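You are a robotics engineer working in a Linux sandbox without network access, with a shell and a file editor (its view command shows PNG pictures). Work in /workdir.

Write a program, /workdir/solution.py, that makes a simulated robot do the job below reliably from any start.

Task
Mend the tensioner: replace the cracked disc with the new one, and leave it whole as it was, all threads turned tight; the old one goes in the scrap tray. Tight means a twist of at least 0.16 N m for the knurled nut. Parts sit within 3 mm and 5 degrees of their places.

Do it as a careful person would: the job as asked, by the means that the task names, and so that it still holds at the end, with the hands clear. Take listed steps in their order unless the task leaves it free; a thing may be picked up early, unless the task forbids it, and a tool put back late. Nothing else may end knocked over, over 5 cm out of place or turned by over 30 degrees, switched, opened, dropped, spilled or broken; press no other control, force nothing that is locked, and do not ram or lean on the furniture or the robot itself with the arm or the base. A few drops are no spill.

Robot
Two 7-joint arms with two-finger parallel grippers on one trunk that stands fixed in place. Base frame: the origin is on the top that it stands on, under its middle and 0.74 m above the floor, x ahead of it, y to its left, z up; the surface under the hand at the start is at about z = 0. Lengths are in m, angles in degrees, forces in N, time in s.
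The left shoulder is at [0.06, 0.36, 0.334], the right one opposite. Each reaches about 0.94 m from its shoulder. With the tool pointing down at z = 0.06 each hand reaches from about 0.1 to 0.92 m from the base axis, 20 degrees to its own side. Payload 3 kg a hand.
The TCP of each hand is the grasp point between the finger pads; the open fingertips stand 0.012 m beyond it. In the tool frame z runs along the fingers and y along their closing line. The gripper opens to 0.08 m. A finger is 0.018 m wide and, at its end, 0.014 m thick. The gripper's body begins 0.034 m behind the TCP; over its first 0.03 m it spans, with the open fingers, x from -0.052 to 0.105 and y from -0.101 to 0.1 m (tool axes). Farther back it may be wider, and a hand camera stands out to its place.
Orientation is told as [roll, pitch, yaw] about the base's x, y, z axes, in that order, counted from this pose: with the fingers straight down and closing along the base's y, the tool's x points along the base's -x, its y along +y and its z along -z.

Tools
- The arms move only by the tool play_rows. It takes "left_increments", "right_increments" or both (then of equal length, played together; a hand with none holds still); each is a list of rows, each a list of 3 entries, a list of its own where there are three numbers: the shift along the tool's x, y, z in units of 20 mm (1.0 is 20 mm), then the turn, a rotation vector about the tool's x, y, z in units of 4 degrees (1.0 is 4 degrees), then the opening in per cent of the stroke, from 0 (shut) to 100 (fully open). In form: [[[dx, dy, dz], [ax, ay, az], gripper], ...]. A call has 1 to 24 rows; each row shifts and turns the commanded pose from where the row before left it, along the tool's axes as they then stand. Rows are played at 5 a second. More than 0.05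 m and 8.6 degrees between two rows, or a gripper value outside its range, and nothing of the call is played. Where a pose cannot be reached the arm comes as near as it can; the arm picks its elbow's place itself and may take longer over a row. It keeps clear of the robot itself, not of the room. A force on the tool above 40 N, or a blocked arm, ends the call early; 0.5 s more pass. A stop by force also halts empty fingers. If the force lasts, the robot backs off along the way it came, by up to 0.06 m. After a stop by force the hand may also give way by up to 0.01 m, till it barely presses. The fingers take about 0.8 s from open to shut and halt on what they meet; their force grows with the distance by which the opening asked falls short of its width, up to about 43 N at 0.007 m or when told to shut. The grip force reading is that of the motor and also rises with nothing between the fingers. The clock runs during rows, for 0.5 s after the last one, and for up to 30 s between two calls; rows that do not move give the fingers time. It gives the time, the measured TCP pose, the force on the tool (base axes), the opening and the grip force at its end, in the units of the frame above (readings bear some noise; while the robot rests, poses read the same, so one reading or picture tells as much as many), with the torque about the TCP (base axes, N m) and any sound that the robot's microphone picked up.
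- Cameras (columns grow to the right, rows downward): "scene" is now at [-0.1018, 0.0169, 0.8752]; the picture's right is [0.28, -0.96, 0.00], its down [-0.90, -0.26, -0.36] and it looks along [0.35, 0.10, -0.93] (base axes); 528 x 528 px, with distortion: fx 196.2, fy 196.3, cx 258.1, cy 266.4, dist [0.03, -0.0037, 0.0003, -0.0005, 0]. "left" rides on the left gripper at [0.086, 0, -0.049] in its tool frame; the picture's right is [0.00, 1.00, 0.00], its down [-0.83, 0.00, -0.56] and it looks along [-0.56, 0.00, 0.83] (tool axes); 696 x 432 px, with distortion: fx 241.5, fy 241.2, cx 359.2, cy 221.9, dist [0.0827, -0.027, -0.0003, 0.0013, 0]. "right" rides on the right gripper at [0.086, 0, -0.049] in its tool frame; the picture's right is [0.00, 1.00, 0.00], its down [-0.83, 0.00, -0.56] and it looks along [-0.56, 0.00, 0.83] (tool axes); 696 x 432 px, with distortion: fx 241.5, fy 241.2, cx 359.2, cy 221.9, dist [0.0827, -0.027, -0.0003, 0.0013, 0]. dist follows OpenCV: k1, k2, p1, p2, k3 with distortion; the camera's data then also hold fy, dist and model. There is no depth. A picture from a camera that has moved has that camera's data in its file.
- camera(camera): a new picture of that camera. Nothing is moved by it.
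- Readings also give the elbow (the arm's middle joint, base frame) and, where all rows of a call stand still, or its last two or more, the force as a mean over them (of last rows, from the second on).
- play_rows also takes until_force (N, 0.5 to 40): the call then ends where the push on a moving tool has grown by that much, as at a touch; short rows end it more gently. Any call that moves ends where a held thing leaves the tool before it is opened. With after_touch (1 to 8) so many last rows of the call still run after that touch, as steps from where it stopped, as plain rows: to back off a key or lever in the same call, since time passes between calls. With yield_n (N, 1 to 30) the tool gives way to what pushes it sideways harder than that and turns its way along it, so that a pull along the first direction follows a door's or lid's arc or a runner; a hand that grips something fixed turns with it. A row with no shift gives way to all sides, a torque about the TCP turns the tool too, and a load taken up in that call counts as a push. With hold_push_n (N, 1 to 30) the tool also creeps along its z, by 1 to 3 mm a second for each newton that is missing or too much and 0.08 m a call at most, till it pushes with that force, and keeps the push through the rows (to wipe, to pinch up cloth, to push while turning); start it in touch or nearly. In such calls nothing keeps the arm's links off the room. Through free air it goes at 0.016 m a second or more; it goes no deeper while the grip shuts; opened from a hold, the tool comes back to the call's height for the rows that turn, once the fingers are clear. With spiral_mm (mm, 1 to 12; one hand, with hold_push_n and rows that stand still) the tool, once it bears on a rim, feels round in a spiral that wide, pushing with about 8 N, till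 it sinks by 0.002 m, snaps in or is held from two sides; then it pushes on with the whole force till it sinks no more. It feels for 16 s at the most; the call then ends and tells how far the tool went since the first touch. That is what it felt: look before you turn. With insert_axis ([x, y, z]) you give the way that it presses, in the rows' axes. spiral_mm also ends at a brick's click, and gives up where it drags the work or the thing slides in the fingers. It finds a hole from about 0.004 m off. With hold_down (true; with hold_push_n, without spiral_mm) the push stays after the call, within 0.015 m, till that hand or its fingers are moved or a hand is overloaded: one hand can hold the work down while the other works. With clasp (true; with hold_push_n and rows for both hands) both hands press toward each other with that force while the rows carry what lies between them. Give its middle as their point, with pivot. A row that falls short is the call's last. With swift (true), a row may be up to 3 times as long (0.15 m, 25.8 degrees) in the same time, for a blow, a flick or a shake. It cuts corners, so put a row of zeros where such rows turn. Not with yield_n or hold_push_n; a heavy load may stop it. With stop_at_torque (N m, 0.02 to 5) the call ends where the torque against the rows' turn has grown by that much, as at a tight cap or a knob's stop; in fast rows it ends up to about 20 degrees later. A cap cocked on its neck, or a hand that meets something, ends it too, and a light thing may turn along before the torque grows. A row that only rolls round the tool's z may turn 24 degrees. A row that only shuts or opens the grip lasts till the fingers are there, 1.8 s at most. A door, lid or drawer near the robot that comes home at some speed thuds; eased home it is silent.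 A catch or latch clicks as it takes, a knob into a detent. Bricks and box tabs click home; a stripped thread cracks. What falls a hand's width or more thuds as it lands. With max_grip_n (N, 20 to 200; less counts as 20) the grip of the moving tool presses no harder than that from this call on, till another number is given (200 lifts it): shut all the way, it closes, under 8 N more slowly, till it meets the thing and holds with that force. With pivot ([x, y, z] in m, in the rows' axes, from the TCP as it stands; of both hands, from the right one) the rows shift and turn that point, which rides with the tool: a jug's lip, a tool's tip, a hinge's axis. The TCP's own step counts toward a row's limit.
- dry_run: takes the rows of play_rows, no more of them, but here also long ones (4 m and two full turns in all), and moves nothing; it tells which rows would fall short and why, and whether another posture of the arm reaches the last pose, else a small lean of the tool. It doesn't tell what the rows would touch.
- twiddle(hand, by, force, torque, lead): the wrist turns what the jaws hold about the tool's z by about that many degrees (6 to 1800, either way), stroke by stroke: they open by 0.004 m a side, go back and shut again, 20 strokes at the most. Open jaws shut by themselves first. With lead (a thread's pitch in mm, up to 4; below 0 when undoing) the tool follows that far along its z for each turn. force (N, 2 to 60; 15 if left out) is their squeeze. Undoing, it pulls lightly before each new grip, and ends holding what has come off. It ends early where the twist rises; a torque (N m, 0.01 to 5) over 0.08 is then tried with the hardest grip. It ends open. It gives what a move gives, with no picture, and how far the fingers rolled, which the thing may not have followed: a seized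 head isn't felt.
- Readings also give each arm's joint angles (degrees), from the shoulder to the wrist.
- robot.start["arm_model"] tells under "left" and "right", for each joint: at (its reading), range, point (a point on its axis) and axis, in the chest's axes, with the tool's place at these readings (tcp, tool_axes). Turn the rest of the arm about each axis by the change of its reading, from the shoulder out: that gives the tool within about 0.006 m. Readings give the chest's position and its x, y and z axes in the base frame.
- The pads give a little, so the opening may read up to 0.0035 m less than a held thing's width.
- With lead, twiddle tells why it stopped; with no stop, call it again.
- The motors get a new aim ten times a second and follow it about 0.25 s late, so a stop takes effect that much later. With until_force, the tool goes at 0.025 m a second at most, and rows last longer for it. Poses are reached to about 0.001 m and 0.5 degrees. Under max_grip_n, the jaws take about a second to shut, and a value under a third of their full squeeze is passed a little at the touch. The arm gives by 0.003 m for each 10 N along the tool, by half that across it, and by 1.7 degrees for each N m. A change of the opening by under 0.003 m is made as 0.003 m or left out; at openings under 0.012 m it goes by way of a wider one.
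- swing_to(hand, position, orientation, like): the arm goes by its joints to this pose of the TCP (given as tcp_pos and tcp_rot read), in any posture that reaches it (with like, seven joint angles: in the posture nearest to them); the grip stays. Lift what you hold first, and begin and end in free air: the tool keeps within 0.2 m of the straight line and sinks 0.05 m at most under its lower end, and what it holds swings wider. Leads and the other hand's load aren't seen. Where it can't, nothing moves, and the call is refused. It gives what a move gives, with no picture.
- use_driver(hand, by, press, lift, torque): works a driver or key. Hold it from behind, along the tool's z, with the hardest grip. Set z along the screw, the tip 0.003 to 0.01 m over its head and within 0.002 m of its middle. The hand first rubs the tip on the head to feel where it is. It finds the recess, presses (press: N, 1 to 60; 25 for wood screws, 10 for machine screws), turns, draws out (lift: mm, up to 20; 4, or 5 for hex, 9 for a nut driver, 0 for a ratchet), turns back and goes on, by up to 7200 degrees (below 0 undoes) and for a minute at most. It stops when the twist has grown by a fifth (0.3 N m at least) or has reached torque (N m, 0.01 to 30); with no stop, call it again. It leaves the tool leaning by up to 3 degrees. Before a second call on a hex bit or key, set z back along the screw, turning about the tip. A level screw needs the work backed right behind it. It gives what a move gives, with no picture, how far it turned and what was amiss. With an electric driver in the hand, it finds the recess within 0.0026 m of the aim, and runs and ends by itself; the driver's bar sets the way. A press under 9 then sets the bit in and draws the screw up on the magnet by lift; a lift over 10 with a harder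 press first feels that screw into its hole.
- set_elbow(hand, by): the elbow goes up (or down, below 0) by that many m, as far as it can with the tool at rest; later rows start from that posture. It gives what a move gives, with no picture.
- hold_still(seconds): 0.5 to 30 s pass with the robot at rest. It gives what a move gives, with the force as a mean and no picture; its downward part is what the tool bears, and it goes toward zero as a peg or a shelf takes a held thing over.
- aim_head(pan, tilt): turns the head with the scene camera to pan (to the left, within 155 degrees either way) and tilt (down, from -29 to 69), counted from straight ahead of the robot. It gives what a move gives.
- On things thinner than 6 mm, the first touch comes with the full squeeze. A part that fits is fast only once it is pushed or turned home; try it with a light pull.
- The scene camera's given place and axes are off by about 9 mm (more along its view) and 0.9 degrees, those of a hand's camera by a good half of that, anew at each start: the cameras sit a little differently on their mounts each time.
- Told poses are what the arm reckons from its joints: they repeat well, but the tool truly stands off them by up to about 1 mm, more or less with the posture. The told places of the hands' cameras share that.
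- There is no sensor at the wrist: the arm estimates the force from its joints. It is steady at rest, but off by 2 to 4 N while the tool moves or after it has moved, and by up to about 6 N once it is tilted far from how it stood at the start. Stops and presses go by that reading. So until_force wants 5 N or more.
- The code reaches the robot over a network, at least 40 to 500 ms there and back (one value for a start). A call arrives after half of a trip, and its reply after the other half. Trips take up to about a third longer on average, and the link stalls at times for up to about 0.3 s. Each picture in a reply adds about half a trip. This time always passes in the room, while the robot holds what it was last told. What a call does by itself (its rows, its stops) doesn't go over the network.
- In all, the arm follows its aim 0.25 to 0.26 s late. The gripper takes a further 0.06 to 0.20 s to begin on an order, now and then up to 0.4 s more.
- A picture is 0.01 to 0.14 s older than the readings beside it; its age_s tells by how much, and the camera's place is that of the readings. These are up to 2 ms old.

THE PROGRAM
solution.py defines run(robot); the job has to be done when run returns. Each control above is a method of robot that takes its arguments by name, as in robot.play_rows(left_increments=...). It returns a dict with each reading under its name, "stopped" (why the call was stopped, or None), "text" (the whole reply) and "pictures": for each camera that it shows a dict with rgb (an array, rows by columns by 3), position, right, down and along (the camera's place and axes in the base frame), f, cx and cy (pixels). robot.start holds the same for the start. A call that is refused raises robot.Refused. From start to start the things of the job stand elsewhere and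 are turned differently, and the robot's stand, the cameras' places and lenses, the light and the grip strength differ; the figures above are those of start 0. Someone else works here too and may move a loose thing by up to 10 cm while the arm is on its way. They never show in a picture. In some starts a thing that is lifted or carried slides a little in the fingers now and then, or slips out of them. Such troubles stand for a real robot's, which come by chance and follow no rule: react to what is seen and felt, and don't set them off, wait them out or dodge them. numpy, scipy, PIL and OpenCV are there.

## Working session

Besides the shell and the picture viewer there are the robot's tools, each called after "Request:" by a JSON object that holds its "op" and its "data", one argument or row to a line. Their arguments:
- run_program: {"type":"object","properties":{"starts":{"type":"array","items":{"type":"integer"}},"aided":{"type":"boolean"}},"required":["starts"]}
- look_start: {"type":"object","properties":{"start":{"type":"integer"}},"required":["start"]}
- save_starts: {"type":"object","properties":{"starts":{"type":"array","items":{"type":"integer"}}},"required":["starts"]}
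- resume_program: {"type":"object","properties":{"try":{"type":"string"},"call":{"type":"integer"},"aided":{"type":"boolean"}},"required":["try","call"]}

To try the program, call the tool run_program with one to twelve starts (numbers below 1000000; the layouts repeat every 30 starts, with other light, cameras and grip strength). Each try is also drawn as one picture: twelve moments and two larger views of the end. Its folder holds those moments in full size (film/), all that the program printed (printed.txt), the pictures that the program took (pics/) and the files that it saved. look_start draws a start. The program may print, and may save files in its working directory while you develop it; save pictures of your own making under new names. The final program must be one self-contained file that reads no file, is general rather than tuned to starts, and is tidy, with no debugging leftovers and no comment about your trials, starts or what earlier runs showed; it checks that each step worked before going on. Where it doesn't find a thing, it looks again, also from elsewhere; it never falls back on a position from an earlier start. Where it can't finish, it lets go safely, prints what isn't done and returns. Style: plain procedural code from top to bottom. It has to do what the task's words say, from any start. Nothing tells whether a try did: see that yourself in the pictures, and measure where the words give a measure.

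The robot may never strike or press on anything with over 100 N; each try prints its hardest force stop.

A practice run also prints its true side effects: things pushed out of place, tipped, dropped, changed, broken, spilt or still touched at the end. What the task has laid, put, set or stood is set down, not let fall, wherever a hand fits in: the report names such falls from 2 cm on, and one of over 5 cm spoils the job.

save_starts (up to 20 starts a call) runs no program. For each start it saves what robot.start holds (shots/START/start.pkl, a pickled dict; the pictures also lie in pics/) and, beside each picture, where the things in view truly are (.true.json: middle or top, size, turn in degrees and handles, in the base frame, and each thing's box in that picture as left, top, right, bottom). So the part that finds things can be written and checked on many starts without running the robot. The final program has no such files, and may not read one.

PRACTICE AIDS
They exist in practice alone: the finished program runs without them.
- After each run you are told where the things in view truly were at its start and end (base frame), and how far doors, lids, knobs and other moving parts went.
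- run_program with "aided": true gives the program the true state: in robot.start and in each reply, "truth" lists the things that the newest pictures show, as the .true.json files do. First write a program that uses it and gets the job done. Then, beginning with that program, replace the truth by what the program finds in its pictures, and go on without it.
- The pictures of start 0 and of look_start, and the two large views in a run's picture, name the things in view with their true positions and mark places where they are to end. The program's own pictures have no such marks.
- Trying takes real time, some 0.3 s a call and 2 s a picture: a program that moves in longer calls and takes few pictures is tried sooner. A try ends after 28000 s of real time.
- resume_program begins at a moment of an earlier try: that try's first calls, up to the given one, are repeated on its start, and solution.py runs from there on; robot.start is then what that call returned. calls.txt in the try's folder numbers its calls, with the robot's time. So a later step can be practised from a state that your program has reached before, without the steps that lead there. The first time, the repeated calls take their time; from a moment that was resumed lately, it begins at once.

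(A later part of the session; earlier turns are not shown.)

```bash
cd /workdir && ls && wc -l main.py && sed -n 1,330p main.py
```

```text
__pycache__
aided.py
build.sh
consts.py
dbg.py
exp_drop.py
find.py
head.py
lib0.py
lib1.py
main.py
motion.py
old
pics
runs
shots
sight.py
solution.py
start0
tl.py
tmp
vis0.py
zoom.py
1051 main.py
"""Mend the yarn tensioner: take off the nut and the weight, scrap the cracked disc, and build it up with the new one.

Everything is found with the hand cameras. Each is first calibrated on the tensioner itself; after that the round parts
are measured by fitting their outlines to the edges in the picture, afresh before every grip and every insertion.
"""
import math
import re
from collections import namedtuple
from types import SimpleNamespace

import cv2
import numpy as np
from scipy.optimize import least_squares
from scipy.spatial.transform import Rotation

# A round solid on the z axis, and the round parts that are made of such: their outer radius and height, the height
# of the foot when it is home on the post, that of the TCP over the foot in a grip, and the range of their colour's warmth.
Solid = namedtuple('Solid', 'radius bottom top bevel bore mouth')
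Part = namedtuple('Part', 'radius height home grip warmth solids')
DISC = [Solid(0.023, 0, 0.011, 0.0012, 0.0052, 0.0006)]
PARTS = {
    'seat': Part(0.023, 0.011, 0.034, 0.0145, None, [DISC[0]._replace(bevel=0.0015)]),
    'cracked disc': Part(0.023, 0.011, 0.045, 0.0145, (0.17, 0.5), DISC),
    'new disc': Part(0.023, 0.011, 0.045, 0.0145, (-0.2, 0.22), DISC),
    'weight': Part(0.017, 0.016, 0.056, 0.016, (0.7, 3), [Solid(0.017, 0, 0.016, 0.0011, 0.0052, 0.0008)]),
    'nut': Part(0.0139, 0.016, 0.073, 0.0145, (-0.2, 0.22),
                [Solid(0.009, 0, 0.005, 0.0006, 0.004, 0.0008), Solid(0.0139, 0.005, 0.016, 0.001, 0.0043, 0)]),
}
SHAFT_RADIUS, SHAFT_TOP, THREAD_RADIUS, POST_TOP = 0.00475, 0.073, 0.004, 0.087
THREAD_START = 0.0805  # height of the nut's foot when it rests on the thread without being screwed on
PITCH = 0.00125

# The flat things: length, width, height of the floor that a part would lie on, and height of the rim.
Slab = namedtuple('Slab', 'length width floor rim')
SLABS = {
    'base': Slab(0.14, 0.09, 0.018, 0.017),
    'board': Slab(0.17, 0.17, 0.008, 0.008),
    'tray': Slab(0.127, 0.107, 0.004, 0.025),
}
LEAFLET_LEAN = 0.56  # how far it leans back for each metre of height

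UP = np.array([0.0, 0.0, 1.0])
CAMERA_MOUNT = np.array([0.0, -0.0436, -0.0889])  # from the TCP, in the camera's own axes
MAP_STEP = 0.002
CARRY_HEIGHT = 0.125
SURVEY_PLACES = [(0.28, 0.0, 0.35), (0.22, 0.13, 0.3), (0.22, -0.13, 0.3), (0.34, 0.0, 0.33)]
SURVEY_PITCH = 22.0
TOO_NEAR = 0.29  # an arm is too tightly folded for fine work within this distance of its shoulder

# Stations of the left hand, with the joint angles to stand in; the right one's are their mirror images.
ASIDE = (0.42, 0.56, 0.35), [-29, -22, 0, 140, 0, 62, -29]
READY = (0.3, 0.0, 0.35), [56, -18, 0, 137, 0, 61, 56]

# How far a fit may move a pose: x, y, z and the tilts about x and y.
SIDEWAYS = (0.01, 0.01, 0, 0, 0)
UPRIGHT = (0.01, 0.01, 0.005, 0, 0)
ANY_WAY = (0.01, 0.01, 0.005, 0.06, 0.06)
GOOD_MATCH, FAIR_MATCH = 0.55, 0.47


class Trouble(Exception):
    """A step can't be finished."""


class Slipped(Exception):
    """The part in the fingers has left them."""


# ---------------------------------------------------------------- moving an arm

def axes(angles):
    return Rotation.from_euler('xyz', angles, degrees=True).as_matrix() @ np.diag([-1.0, 1.0, -1.0])


def at(xy, z):
    return np.array([xy[0], xy[1], z], float)


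def apart(a, b):
    """The distance between two places, seen from above."""
    return math.hypot(a[0] - b[0], a[1] - b[1])


def reading(arm, name):
    return np.array(arm.reply[arm.hand + '_' + name], float)


def follow_reading(arm, share=1.0):
    """Draw the pose that the arm is thought to be told toward the measured one, keeping count of the wrist's turn."""
    arm.pos = arm.pos + share * (reading(arm, 'tcp_pos') - arm.pos)
    arm.ang = arm.ang + share * ((reading(arm, 'tcp_rot') - arm.ang + 180) % 360 - 180)


def new_arm(robot, hand):
    side = 1 if hand == 'left' else -1
    arm = SimpleNamespace(robot=robot, hand=hand, side=side, shoulder=np.array([0.06, 0.36 * side]), reply=robot.start,
                          pos=np.zeros(3), ang=np.zeros(3), gap=0.08, held=None, grip=0.0, fix=np.zeros(6), table=None)
    follow_reading(arm)
    return arm


def grips(arm, name):
    return abs(reading(arm, 'width') - 2 * PARTS[name].radius + 0.001) < 0.0035


def receive(arm, reply):
    arm.reply = reply
    if arm.held and not grips(arm, arm.held):
        note(arm, 'SLIPPED ' + arm.held)  # DEBUG
        arm.held = None
        follow_reading(arm)
        raise Slipped()


def row(gap, shift=(0, 0, 0), turn=(0, 0, 0)):
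    return [[float(v) / 0.02 for v in shift], [float(v) / 4 for v in turn], float(gap) / 0.0008]


def line_rows(pos0, ang0, pos1, ang1, gap, step, turn):
    n = max(1, math.ceil(np.linalg.norm(pos1 - pos0) / step), math.ceil(np.linalg.norm(ang1 - ang0) / turn))
    frames = [axes(ang0 + (ang1 - ang0) * i / n) for i in range(n + 1)]
    return [row(gap, a.T @ (pos1 - pos0) / n, Rotation.from_matrix(a.T @ b).as_rotvec(degrees=True))
            for a, b in zip(frames, frames[1:])]


def roll_rows(by, gap, turn=24.0):
    """Rows that turn the downward hand by so many degrees, anticlockwise from above."""
    n = max(1, math.ceil(abs(by) / turn - 1e-6))
    return [row(gap, turn=(0, 0, -by / n))] * n


def play(arm, rows, pos, ang, **options):
    """Play rows that end at this pose; True if all of them were carried out."""
    arm.ang = (arm.ang + ang) / 2
    for i in range(0, len(rows), 24):
        receive(arm, arm.robot.play_rows(**{arm.hand + '_increments': rows[i:i + 24]}, **options))
        if arm.reply['stopped'] or 'out of reach' in arm.reply['text']:
            note(arm, 'stop')  # DEBUG
            follow_reading(arm)
            return False
    arm.pos, arm.ang = pos, ang
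    return True


def move(arm, pos, ang=None, step=0.045, **options):
    """Move the tool in a straight line; True if it got there."""
    pos, ang = np.array(pos, float), np.array(arm.ang if ang is None else ang, float)
    return play(arm, line_rows(arm.pos, arm.ang, pos, ang, arm.gap, step, 8.0), pos, ang, **options)


def feel(arm, pos, step=0.002):
    """Move slowly and stop at a touch; True if nothing was in the way."""
    return move(arm, pos, step=step, until_force=6)


def roll_to(arm, yaw):
    return play(arm, roll_rows(yaw - arm.ang[2], arm.gap), arm.pos, at(arm.ang, yaw))


def set_gap(arm, gap):
    arm.gap = gap
    play(arm, [row(gap)], arm.pos, arm.ang)


def rise(arm, z=CARRY_HEIGHT, step=0.03):
    return arm.pos[2] > z - 0.003 or move(arm, at(arm.pos, z), step=step)


def rest(arm):
    receive(arm, arm.robot.hold_still(seconds=0.5))
    follow_reading(arm, 0.5)


def settle(arm, pos):
    """Creep up on a nearby place till the arm reads that it is there."""
    for _ in range(4):
        if np.linalg.norm(reading(arm, 'tcp_pos') - pos) < 0.0005:
            break
        move(arm, pos, step=0.01)
        follow_reading(arm, 0.7)


def way_rows(arm, poses):
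    """Long rows, for a dry run, from the present pose through the given ones."""
    rows, pos, ang = [], arm.pos, arm.ang
    for p, a in poses:
        p, a = np.array(p, float), np.array(a, float)
        rows += line_rows(pos, ang, p, a, arm.gap, 0.15, 30.0)
        pos, ang = p, a
    return rows


def rows_in_reach(arm, rows):
    """How many of the rows, from the first on, the arm could follow."""
    short = re.search(r'fall short: row (\d+)', arm.robot.dry_run(**{arm.hand + '_increments': rows})['text'])
    return int(short.group(1)) - 1 if short else len(rows)


def can_reach(arm, poses):
    rows = way_rows(arm, poses)
    return rows_in_reach(arm, rows) == len(rows)


def wrist_range(arm):
    """The least and the greatest yaw, 240 degrees apart at most, between which the hand can turn where it is."""
    low, high = [arm.ang[2] + way * 10 * max(rows_in_reach(arm, roll_rows(way * 240, arm.gap, 10)) - 1, 0) for way in (-1, 1)]
    half = min(120, (high - low) / 2)
    if half < 30:
        raise Trouble('the wrist has no room to turn over the tensioner')
    middle = np.clip(-arm.side * 60, low + half, high - half)
    return middle - half, middle + half


def swing(arm, station):
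    """Go by a high way to one of the arm's stations, and stand there with the elbow straight up."""
    (x, y, z), joints = station
    pos, ang = np.array([x, arm.side * y, z]), np.zeros(3)
    rise(arm, z, 0.045)
    if move(arm, pos, ang):
        try:
            receive(arm, arm.robot.swing_to(hand=arm.hand, position=list(pos), orientation=list(ang), like=joints))
        except arm.robot.Refused:
            print('   swing refused')  # DEBUG
            pass
        follow_reading(arm)
    note(arm, 'swung %s' % reading(arm, 'joint angles'))  # DEBUG


# ---------------------------------------------------------------- measuring round parts in pictures

def look(arm):
    rest(arm)
    picture = arm.robot.camera(camera=arm.hand)['pictures'][arm.hand]
    dump(arm, picture)  # DEBUG
    return SimpleNamespace(picture=picture, tcp=reading(arm, 'tcp_pos'), fix=arm.fix,
                           rgb=cv2.GaussianBlur(picture['rgb'].astype(np.float32), (0, 0), 0.7))


def camera_pose(view):
    """The camera's place and axes, with the correction for how it sits on its mount."""
    frame = np.array([view.picture[axis] for axis in ('right', 'down', 'along')], float).T
    return view.tcp + frame @ (CAMERA_MOUNT + view.fix[:3]), frame @ Rotation.from_rotvec(view.fix[3:]).as_matrix()


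def project(view, points):
    lens = view.picture
    eye, frame = camera_pose(view)
    local = (points - eye) @ frame
    depth = np.maximum(local[..., 2], 1e-3)
    x, y = local[..., 0] / depth, local[..., 1] / depth
    k1, k2, p1, p2, k3 = lens['dist']
    r2 = np.minimum(x * x + y * y, 3.2)
    bulge = 1 + r2 * (k1 + r2 * (k2 + r2 * k3))
    return np.stack([lens['f'] * (x * bulge + 2 * p1 * x * y + p2 * (r2 + 2 * x * x)) + lens['cx'],
                     lens['fy'] * (y * bulge + p1 * (r2 + 2 * y * y) + 2 * p2 * x * y) + lens['cy']], -1)


def sample(view, pixels):
    """The colours at a table of pixels; NaN outside the picture."""
    return cv2.remap(view.rgb, np.clip(pixels, -9, 9999).astype(np.float32), None, cv2.INTER_LINEAR, borderValue=[np.nan] * 4)


def shape(name, upturned=False):
    """The solids of a part that stands on the plane z = 0."""
    height, solids = PARTS[name].height, PARTS[name].solids
    return [one._replace(bottom=height - one.top, top=height - one.bottom) for one in solids[::-1]] if upturned else solids


def stack(name, foot):
    """The solids of the post with what belongs under this part, and the part at that height unless it is None."""
    feet = [(lower, PARTS[lower].home) for lower in ('seat', 'new disc', 'weight') if PARTS[lower].home < PARTS[name].home]
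    feet += [] if foot is None else [(name, foot)]
    solids = [one._replace(bottom=z + one.bottom, top=z + one.top) for part, z in feet for one in shape(part)]
    solids = [one._replace(bore=0) for one in solids[:-1]] + solids[-1:]
    for radius, top in ((SHAFT_RADIUS, SHAFT_TOP), (THREAD_RADIUS, POST_TOP)):
        if top > solids[-1].top + 0.003:
            solids.append(Solid(radius, solids[-1].top, top, 0, 0, 0))
    return solids


def round_about(radius):
    """Unit vectors all round the z axis, enough of them for a circle of this radius."""
    angle = np.linspace(0, 2 * np.pi, int(np.clip(2400 * radius, 20, 48)), endpoint=False)
    return np.c_[np.cos(angle), np.sin(angle), 0 * angle]


def own_outline(eye, radius, bottom, top, bevel, bore, mouth):
    """Points and tangents of the edges that the eye sees of one solid; of a pin without a bevel, its flanks only."""
    edges = [(np.zeros((0, 3)), np.zeros((0, 3)))]
    out = round_about(radius)
    corners = [(radius - bevel, top), (radius, top - bevel), (radius, bottom + bevel), (radius - bevel, bottom)]
    faces = [(0, 1), (1, 1), (1, 0), (1, -1), (0, -1)]
    for (r, z), above, below in zip(corners if bevel else [], faces, faces[1:]):
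        sight = np.c_[out @ eye - r, np.full(len(out), eye[2] - z)]
        rim = out[(sight @ above) * (sight @ below) < 0]
        edges.append((r * rim + z * UP, np.cross(UP, rim)))
    if bore and not bottom < eye[2] < top:
        out = round_about(bore)
        face, inward = (top, -1) if eye[2] > top else (bottom, 1)
        near = (out @ eye - bore > abs(eye[2] - face))[:, None]
        edges.append((np.where(near, (bore + mouth) * out + face * UP, bore * out + (face + inward * mouth) * UP),
                      np.cross(UP, out)))
    distance = math.hypot(eye[0], eye[1])
    heights = np.arange(bottom + bevel + 0.0015, top - bevel - 0.0005, 0.003)[:, None]
    for side in (-1, 1) if distance > 2 * radius else ():
        angle = math.atan2(eye[1], eye[0]) + side * math.acos(radius / distance)
        edges.append((radius * np.array([math.cos(angle), math.sin(angle), 0]) + heights * UP, 0 * heights + UP))
    return [np.vstack(column) for column in zip(*edges)]


def outline(eye, solids):
    """The same for several solids on one axis, less what they hide of each other."""
    outlines = []
    for one in solids:
        points, tangents = own_outline(eye, *one)
        rays = (eye - points) / np.linalg.norm(eye - points, axis=1, keepdims=True)
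        probes = points[:, None] + rays[:, None] * np.arange(0.0015, 0.06, 0.002)[:, None]
        off_axis, z = np.hypot(probes[..., 0], probes[..., 1]), probes[..., 2]
        seen = np.ones(len(points), bool)
        for other in set(solids) - {one}:
            seen &= ~((off_axis < other.radius + 0.0005) & (other.bottom < z) & (z < other.top)).any(1)
        outlines.append((points[seen], tangents[seen]))
    return [np.vstack(column) for column in zip(*outlines)]


def upright(foot):
    """A pose is the place of a thing's foot followed by its tilts about x and y."""
    return np.r_[foot, 0.0, 0.0]
```

```bash
cd /workdir && sed -n 330,760p main.py
```

```text
def tilt(pose):
    return Rotation.from_rotvec(at(pose[3:], 0))


def placed(points, pose):
    return tilt(pose).apply(points) + pose[:3]


def seen_outline(view, solids, pose):
    """The outline's points in the thing's own axes, their pixels, and the outline's normals in the picture."""
    points, tangents = outline(tilt(pose).inv().apply(camera_pose(view)[0] - pose[:3]), solids)
    pixels = project(view, placed(points, pose))
    along = project(view, placed(points + 1e-4 * tangents, pose)) - pixels
    return points, pixels, along[:, ::-1] * [1, -1] / (np.linalg.norm(along, axis=1, keepdims=True) + 1e-9)


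def find_edges(view, solids, pose, reach):
    """For each point of the outline, the edge that the picture shows within so many pixels of it."""
    points, pixels, normals = seen_outline(view, solids, pose)
    offsets = np.arange(-reach - 0.5, reach + 0.51, 0.5)
    across = normals[:, None]
    lines = [pixels[:, None] + offsets[:, None] * across + k * across[..., ::-1] * [1, -1] for k in (-1, 0, 1)]
    steps = np.mean([sample(view, line + across / 2) - sample(view, line - across / 2) for line in lines], axis=0)
    sharpness = np.nan_to_num(np.linalg.norm(steps, axis=2))
    before, here, after = sharpness[:, :-2], sharpness[:, 1:-1], sharpness[:, 2:]
    peaks = np.where((here > before) & (here >= after), here, 0)
    best = np.arange(len(points)), np.argmax(peaks * np.exp(-(offsets[1:-1] / reach) ** 2), axis=1)
    bend = np.minimum(before[best] - 2 * here[best] + after[best], -1e-6)
    shift = offsets[1:-1][best[1]] + np.clip(0.25 * (before[best] - after[best]) / bend, -0.25, 0.25)
    return SimpleNamespace(view=view, points=points, normals=normals, pixels=pixels + shift[:, None] * normals,
                           weights=np.clip((peaks[best] - 1.5) / 6, 0, 1))


def misfit(edges, pose):
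    return ((project(edges.view, placed(edges.points, pose)) - edges.pixels) * edges.normals).sum(1)


def match(view, solids, pose):
    """The share of the outline along which the picture shows an edge."""
    edges = find_edges(view, solids, pose, 2.5)
    return float(np.mean((np.abs(misfit(edges, pose)) < 1) * np.minimum(3 * edges.weights, 1)))


def refine(view, solids, pose, slack):
    """Fit the pose to the edges near the outline."""
    slack, change = np.array(slack, float), np.zeros(5)
    for reach in (4, 3, 2):
        edges = find_edges(view, solids, pose + change * slack, reach)
        change = least_squares(lambda c: np.r_[misfit(edges, pose + c * slack) * edges.weights, 0.5 * c],
                               change, loss='soft_l1', f_scale=0.4, max_nfev=12).x
    return pose + change * slack


def best_shift(view, solids, pose, reach):
    """Slide the outline sideways, by up to reach, to where it lies on the most edges."""
    points, _, normals = seen_outline(view, solids, pose)
    steps = np.arange(-reach, reach + 1e-6, 0.001)
    shifts = np.array([(x, y, 0) for x in steps for y in steps])
    pixels = project(view, placed(points, pose) + shifts[:, None])
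    sharpness = np.nan_to_num(np.linalg.norm(sample(view, pixels + normals) - sample(view, pixels - normals), axis=2))
    return pose + upright(shifts[np.argmax((sharpness / (sharpness + 20)).mean(1))])


def search(view, solids, pose, reach, slack, depth=0.0):
    """The best match and its pose, within reach of the given one sideways and within depth along the line of sight."""
    sight = camera_pose(view)[0] - placed(UP * solids[-1].top, pose)
    starts = [pose + upright(d * sight / np.linalg.norm(sight)) for d in np.arange(-depth, depth + 1e-6, 0.003)]
    starts = [best_shift(view, solids, start, reach) for start in starts] + [pose]
    poses = [refine(view, solids, start, slack) for start in starts]
    return max(((match(view, solids, pose), pose) for pose in poses), key=lambda fit: fit[0])


def fit_mount(views, solids, poses):
    """The correction of the camera's mount under which all views agree on one place of the thing, and that place."""
    scale = np.array([0.005] * 3 + [0.01] * 3 + [0.005] * 2)
    values = np.r_[views[0].fix, np.mean(poses, axis=0)[:2]] / scale

    def adopt(trial):
        for view in views:
            view.fix = (trial * scale)[:6]
        return upright(at((trial * scale)[6:], 0))

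    def errors(trial):
        pose = adopt(trial)
        return np.concatenate([misfit(edges, pose) * edges.weights for edges in found] + [0.5 * trial[:6]])

    for reach in (3, 2.5, 2):
        found = [find_edges(view, solids, pose, reach) for view, pose in zip(views, poses)]
        values = least_squares(errors, values, loss='soft_l1', f_scale=0.4).x
        poses = [adopt(values)] * len(views)
    return views[0].fix, poses[0]


# ---------------------------------------------------------------- finding things on the table

def top_view(view, z, step):
    """A grid over the table at height z, and the logarithm of the colours seen there."""
    grid = np.stack(np.meshgrid(np.arange(0.03, 0.72, step), np.arange(-0.56, 0.56, step), [z], indexing='ij'), -1)[:, :, 0]
    return grid, np.log(sample(view, project(view, grid)) + 6)


def table_colour(view):
    grid, colours = top_view(view, 0.0, 0.008)
    return np.nanmedian(colours[(grid[..., 0] < 0.41) & (np.abs(grid[..., 1]) < 0.4)], axis=0)


def tints(colours, table):
    """How much redder and how much yellower than the table these colours are."""
    colours = np.nan_to_num(colours - table)
    return colours[..., 0] - colours[..., 1], colours[..., 1] - colours[..., 2]


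def ramp(values, low, high):
    return np.clip((values - low) / (high - low), 0, 1).astype(np.float32)


def slab_axes(angle):
    return np.array([[math.cos(angle), math.sin(angle)], [-math.sin(angle), math.cos(angle)]])


def outside(name, place, points):
    """How far points lie outside the flat thing at (x, y, angle); below zero, inside it."""
    local = np.abs((np.asarray(points)[..., :2] - place[:2]) @ slab_axes(place[2]).T)
    return (local - np.array(SLABS[name][:2]) / 2).max(-1)


def find_slab(view, table, name):
    """The place (x, y, angle) of the red base, the wooden board or the tray's rim with bare table round it, or None."""
    grid, colours = top_view(view, SLABS[name].rim, MAP_STEP)
    red, yellow = tints(colours, table)
    unwanted = ramp(red + yellow, 0.07, 0.15)
    if name == 'base':
        wanted, band, margin = ramp(red, 0.15, 0.45) * ramp(yellow, 0.35, 0.2), (-0.02, 0), (0.002, 0.02)
    elif name == 'board':
        wanted, band, margin = ramp(yellow, 0.1, 0.25) * (red < 0.45), (-0.04, 0), (0.002, 0.02)
    else:
        sharp = ramp(np.nan_to_num(np.hypot(*np.gradient(colours.mean(2)))), 0.02, 0.12)
        wanted, band, margin = sharp * ramp(red + yellow, 0.4, 0.2), (-0.004, 0.003), (0.014, 0.024)
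        unwanted = np.maximum(unwanted, sharp)
    offsets = np.stack(np.meshgrid(*[np.arange(-75, 76) * MAP_STEP] * 2, indexing='ij'), -1)

    def best_at(angle):
        distance = outside(name, np.array([0, 0, angle]), offsets)
        on, around = [(low < distance) & (distance < high) for low, high in (band, margin)]
        score = cv2.filter2D(wanted, -1, on / on.sum()) - cv2.filter2D(unwanted, -1, around / around.sum())
        cell = np.unravel_index(np.argmax(score), score.shape)
        return float(score[cell]), (*grid[cell][:2], angle)

    rough = max(best_at(angle) for angle in np.radians(np.arange(0, 180, 6)))[1][2]
    score, place = max(best_at(rough + change) for change in np.radians(np.arange(-4, 5)))
    print('   slab', name, '%.2f' % score, np.round(place, 3))  # DEBUG
    return np.array(place) if score > 0.35 else None


def find_walls(view, table, slabs):
    """Points (x, y, radius, top) on the leaflet and on whatever else is large, coloured and none of the flat things."""
    grid, colours = top_view(view, 0.0, MAP_STEP)
    wall = sum(tints(cv2.GaussianBlur(colours, (0, 0), 1), table)) > 0.1
    for name, place in slabs.items():
        wall &= outside(name, place, grid) > 0.014
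    wall = cv2.morphologyEx(wall.astype(np.uint8), cv2.MORPH_CLOSE, np.ones((5, 5)))
    wall = cv2.morphologyEx(wall, cv2.MORPH_OPEN, np.ones((29, 29))) > 0
    top = np.minimum(0.02 + np.cumsum(wall, axis=0) * MAP_STEP / LEAFLET_LEAN, 0.28)
    return np.dstack([grid[..., :2], np.full(wall.shape, 0.008), top])[::6, ::6][wall[::6, ::6]]


def find_bores(view):
    """Points, a part's height over the table, that are darker than a ring all round them; the darkest first."""
    grid, colours = top_view(view, 0.016, 0.001)
    grey = cv2.blur(np.nan_to_num(colours.mean(2), nan=0.0), (4, 4))
    ring = cv2.circle(np.zeros((19, 19), np.uint8), (9, 9), 9, 1)
    depth = np.where(grey > 1, cv2.erode(grey, ring) - grey, 0)
    peaks = (depth > 0.08) & (depth == cv2.dilate(depth, np.ones((15, 15))))
    return grid[peaks][np.argsort(-depth[peaks])]


def has_colour(view, table, name, pose):
    """Whether the thing at this pose is as much warmer in colour than the table as that part is."""
    part = PARTS[name]
    inside = [share * part.radius * round_about(part.radius) + UP * part.height / 2 for share in (0.5, 0.65, 0.8)]
    colours = np.nan_to_num(sample(view, project(view, placed(np.vstack(inside), pose))[None]))[0]
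    return part.warmth[0] < np.median(sum(tints(np.log(colours + 6), table))) < part.warmth[1]


def floor_at(job, xy):
    return max([0.0] + [SLABS[name].floor for name, place in job.slabs.items() if outside(name, place, xy) < 0.002])


def on_sight_line(view, point, z):
    """The point at height z that the view shows in the same pixel as the given one."""
    eye = camera_pose(view)[0]
    return eye + (point - eye) * (eye[2] - z) / (eye[2] - point[2])


def is_hidden(job, view, spot):
    """Whether the stack on the post, the leaflet or the foot of an arm stands in the line of sight to a spot."""
    return (any(apart(on_sight_line(view, spot, z), job.slabs['base']) < 0.017 for z in np.linspace(0.04, 0.09, 6))
            or any(apart(spot, point) < 0.01 for point in job.walls)
            or any(apart(spot, arm.shoulder) < 0.13 for arm in job.arms))


def find_part(job, view, name, ruled_out=()):
    """The foot of a part that lies loose anywhere in the view, or None."""
    spots = [spot for spot in find_bores(view)
             if not is_hidden(job, view, spot) and all(apart(spot, place) > 0.015 for place in ruled_out)]
    best, found = GOOD_MATCH, None
    for spot in spots[:20]:
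        floor = floor_at(job, spot)
        foot = at(on_sight_line(view, spot, floor + PARTS[name].height), floor)
        fits = {other: search(view, [solid(other)], foot, 0.002, SIDEWAYS) for other in (name, 'nut', 'new disc')}
        score, pose = fits[name]
        if score > best and score >= max(fit[0] for fit in fits.values()) and has_colour(view, job.arm.table, name, pose):
            best, found = score, pose[:3]
    print('   find', name, len(spots), '%.2f' % best, found if found is None else np.round(found * 1000, 1))  # DEBUG
    return found


def read_post(job, view, name):
    """Measure the post anew. Tells whether it is there, and the height of the part's foot if that sits on it."""
    feet = [None, *np.arange(PARTS[name].home, POST_TOP, 0.0015)]
    fits = [(*search(view, stack(name, foot), upright(at(job.slabs['base'], 0)), 0.01, SIDEWAYS), foot) for foot in feet]
    score, pose, foot = max(fits, key=lambda fit: fit[0])
    print('   post', name, '%.2f' % score, np.round(pose[:2] * 1000, 1), foot and round(foot, 4), 'bare %.2f home %.2f' % (fits[0][0], fits[1][0]))  # DEBUG
    if score < FAIR_MATCH:
        return False, None
    job.slabs['base'][:2] = pose[:2]
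    if foot is not None:
        foot = refine(view, shape(name)[-1:], upright(at(pose, foot)), (0, 0, 0.002, 0, 0))[2]
        print('      foot %.4f' % foot)  # DEBUG
    return True, foot


def read_grip(arm, view):
    """The pose of the held part, or None if it sits too far askew to be made out."""
    name, foot = arm.held, view.tcp - UP * arm.grip
    score, pose = search(view, shape(name), upright(foot), 0.005, ANY_WAY, 0.006)
    print('   free grip', np.round((pose[:3] - view.tcp) * 1000, 1), 'expected %.1f' % (-1000 * arm.grip))  # DEBUG
    if abs(pose[2] - foot[2]) < 0.002:  # it hasn't slid, and the height at which it was gripped is the surer figure
        top = UP * PARTS[name].height
        pose[:3] = on_sight_line(view, pose[:3] + top, (foot + top)[2]) - top
    print('   grip', name, '%.2f' % score, np.round((pose[:3] - view.tcp) * 1000, 1), np.round(np.degrees(pose[3:]), 1))  # DEBUG
    return pose if score > GOOD_MATCH else None


def read_table(job, view):
    """Note where the flat things and the leaflet stand; returns the names of the flat things that the view shows."""
    job.arm.table = table_colour(view)
    found = {name: find_slab(view, job.arm.table, name) for name in SLABS}
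    found = {name: place for name, place in found.items() if place is not None}
    job.slabs.update(found)
    job.walls = find_walls(view, job.arm.table, job.slabs)
    return set(found)


def survey(job, wanted, ruled_out=()):
    """Look over the table from one high place after another till all these things are seen; returns the last view."""
    arm, missing = job.arm, set(wanted)
    for place in SURVEY_PLACES:
        rise(arm, 0.22)
        move(arm, place, (0, SURVEY_PITCH, 0))
        view = look(arm)
        missing -= read_table(job, view)
        for name in missing & set(PARTS):
            foot = find_part(job, view, name, ruled_out)
            if foot is not None:
                job.places[name] = foot
                missing.remove(name)
        if not missing:
            return view
    return None


def find_again(job, *names):
    view = survey(job, names)
    if view is None:
        raise Trouble('could not find the ' + ' and the '.join(names))
    return view


# ---------------------------------------------------------------- room for the hand

def obstacles(job, name, pos):
    """What the hand has to miss when it goes to pos for this part, as (x, y, radius, top)."""
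    def on(slab, points, radius, top):
        place = job.slabs.get(slab)
        return [] if place is None else [(*xy, radius, top) for xy in place[:2] + np.array(points) @ slab_axes(place[2])]

    def rim(slab):
        edge = [(a, b) for a in np.linspace(-0.5, 0.5, 17) for b in np.linspace(-0.5, 0.5, 17) if 0.5 in (abs(a), abs(b))]
        return on(slab, np.array(edge) * SLABS[slab][:2], 0.002, SLABS[slab].rim)

    things = rim('base') + rim('board') + rim('tray')
    things += on('base', [(0.06, 0), (-0.06, 0)], 0.008, 0.053)  # the yarn guides
    things += on('board', [(a, b) for a in (-0.042, 0.042) for b in (-0.042, 0.042)], 0.004, 0.016)  # its pegs
    if apart(pos, job.slabs['base']) > 0.01:
        things += on('base', [(0, 0)], 0.023, 0.056) + on('base', [(0, 0)], 0.014, POST_TOP)
    things += [(*foot[:2], PARTS[other].radius, foot[2] + PARTS[other].height)
               for other, foot in job.places.items() if other != name]
    return np.vstack([things, job.walls])


def clearance(things, pos, yaw, gap):
    """How freely the fingers and the gripper's body stand at this pose: 1 is ample, and below 0 they touch."""
    x, y = np.transpose((things[:, :2] - pos[:2]) @ axes((0, 0, yaw))[:2, :2])

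    def room(x0, x1, y0, y1, bottom):
        beside = np.hypot(np.maximum(np.maximum(x0 - x, x - x1), 0), np.maximum(np.maximum(y0 - abs(y), abs(y) - y1), 0))
        return np.maximum(beside - things[:, 2], 6 * (bottom - things[:, 3])).min()

    tips = pos[2] - 0.012
    finger_back = gap / 2 + 0.014 + 0.6 * np.clip(things[:, 3] - tips, 0, 0.046)
    return min(room(-0.009, 0.009, gap / 2 - 0.006, finger_back, tips) / 0.012,
               room(-0.052, 0.105, 0, 0.101, pos[2] + 0.034) / 0.03, 1.0)


def open_gap(name):
    return 2 * PARTS[name].radius + 0.012


def hover(job, name, foot):
    """Bring the hand over a place for the part's foot, turned so that it will have the most room down there."""
    arm, pos = job.arm, foot + UP * PARTS[name].grip
    things = obstacles(job, name, pos)
    yaws = sorted(-arm.side * np.arange(-30.0, 181, 10),
                  key=lambda yaw: abs(yaw) / 2000 - clearance(things, pos, yaw, open_gap(name)))
    rise(arm)
    for _ in range(2):
        for yaw in yaws:
            way = [(at(pos, z), (0, 0, yaw)) for z in (np.clip(arm.pos[2], CARRY_HEIGHT, 0.3), CARRY_HEIGHT, pos[2])]
            if can_reach(arm, way) and move(arm, *way[0]) and (arm.pos[2] < CARRY_HEIGHT + 0.003 or move(arm, *way[1])):
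                note(arm, 'hover %s clear %.2f' % (name, clearance(things, pos, yaw, open_gap(name))))  # DEBUG
                return
        swing(arm, READY)
    raise Trouble('the hand could not get over the place of the ' + name)


def use_arm(job, arm):
    if job.arm is not arm:
        if job.arm:
            swing(job.arm, ASIDE)
        job.arm = arm
        swing(arm, READY)


def choose_arm(job, start, end):
    """Change arms if the way between two places runs too near the working one's shoulder, or too far from it."""
    def ease(arm):
        spans = [apart(point, arm.shoulder) for point in np.linspace(start[:2], end[:2], 9)]
        return min(min(spans) - 0.32, 0.76 - max(spans))

    if ease(job.arm) < 0:
        use_arm(job, max(job.arms, key=ease))


def free_spot(job, name):
    """A place on the bare table, near the tensioner and handy for both arms, to put a part down."""
    things = obstacles(job, name, np.zeros(3))

    def cost(spot):
        room = min((np.linalg.norm(things[:, :2] - spot[:2], axis=1) - things[:, 2]).min(),
                   *[outside(slab, place, spot) for slab, place in job.slabs.items()])
        cramp = 1 - clearance(things, spot + UP * PARTS[name].grip, 0, open_gap(name))
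        too_near = max(0.33 - min(apart(spot, arm.shoulder) for arm in job.arms), 0)
        return apart(spot, job.slabs['base']) + 20 * max(0.055 - room, 0) + 0.3 * cramp + 5 * too_near

    return min((at((x, y), 0) for x in np.arange(0.14, 0.45, 0.015) for y in np.arange(-0.3, 0.3, 0.015)), key=cost)


# ---------------------------------------------------------------- the steps of the job

def calibrate(job):
    """Find how the working hand's camera sits on its mount, by viewing the whole tensioner from several sides."""
    arm, solids = job.arm, stack('nut', PARTS['nut'].home)
    for _ in range(4):
        overview = find_again(job, 'base', 'tray')
        post = at(job.slabs['base'], 0)
        outward = post[:2] - arm.shoulder
        stand = arm.shoulder + outward * max((TOO_NEAR + 0.01) / np.linalg.norm(outward), 1)
        hover(job, 'nut', at(stand, PARTS['nut'].home))
        low, high = wrist_range(arm)
        views = []
        for yaw in (high, (low + high) / 2, low)[::-arm.side]:
            roll_to(arm, yaw)
            views.append(look(arm))
        roll_to(arm, np.clip(-arm.side * 60, low, high))
        move(arm, arm.pos + axes(arm.ang) @ (-0.05, 0.02, -0.02))
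        views.append(look(arm))
        fix, pose = fit_mount(views, solids, [search(view, solids, upright(post), 0.028, UPRIGHT, 0.015)[1] for view in views])
        print('   calibrated', arm.hand, np.round(fix[:3] * 1000, 1), np.round(np.degrees(fix[3:]), 2), np.round(pose[:2] * 1000, 1), [round(match(view, solids, pose), 2) for view in views])  # DEBUG
        if min(match(view, solids, pose) for view in views) > GOOD_MATCH + 0.05:
            arm.fix = overview.fix = fix
            read_table(job, overview)
            job.slabs['base'][:2] = pose[:2]
            return
    raise Trouble('the tensioner could not be measured with the %s camera' % arm.hand)


def see_post(job, name):
    """Go over the post, wherever it stands now. Returns the view, and the height of the part's foot if it is on it."""
    for _ in range(5):
        post = at(job.slabs['base'], PARTS[name].home)
        if apart(job.arm.pos, post) > 0.004 or abs(job.arm.pos[2] - CARRY_HEIGHT) > 0.004:
            hover(job, name, post)
        view = look(job.arm)
        there, foot = read_post(job, view, name)
        if not there:
            find_again(job, 'base')
        elif apart(job.slabs['base'], post) < 0.004:
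            return view, foot
    raise Trouble('the post could not be made out')


def locate(job, name, goal):
    """Bring a hand that can also reach the goal over the part, wherever that is now; returns the part's foot."""
    ruled_out = []
    for _ in range(12):
        if name in job.on_post:
            choose_arm(job, job.slabs['base'], goal)
            foot = see_post(job, name)[1]
            if foot is not None:
                return at(job.slabs['base'], foot)
            job.on_post.remove(name)
        elif name in job.places:
            guess = job.places.pop(name)
            choose_arm(job, guess, goal)
            hover(job, name, guess)
            foot = find_part(job, look(job.arm), name)
            if foot is None:
                ruled_out.append(guess)
                continue
```

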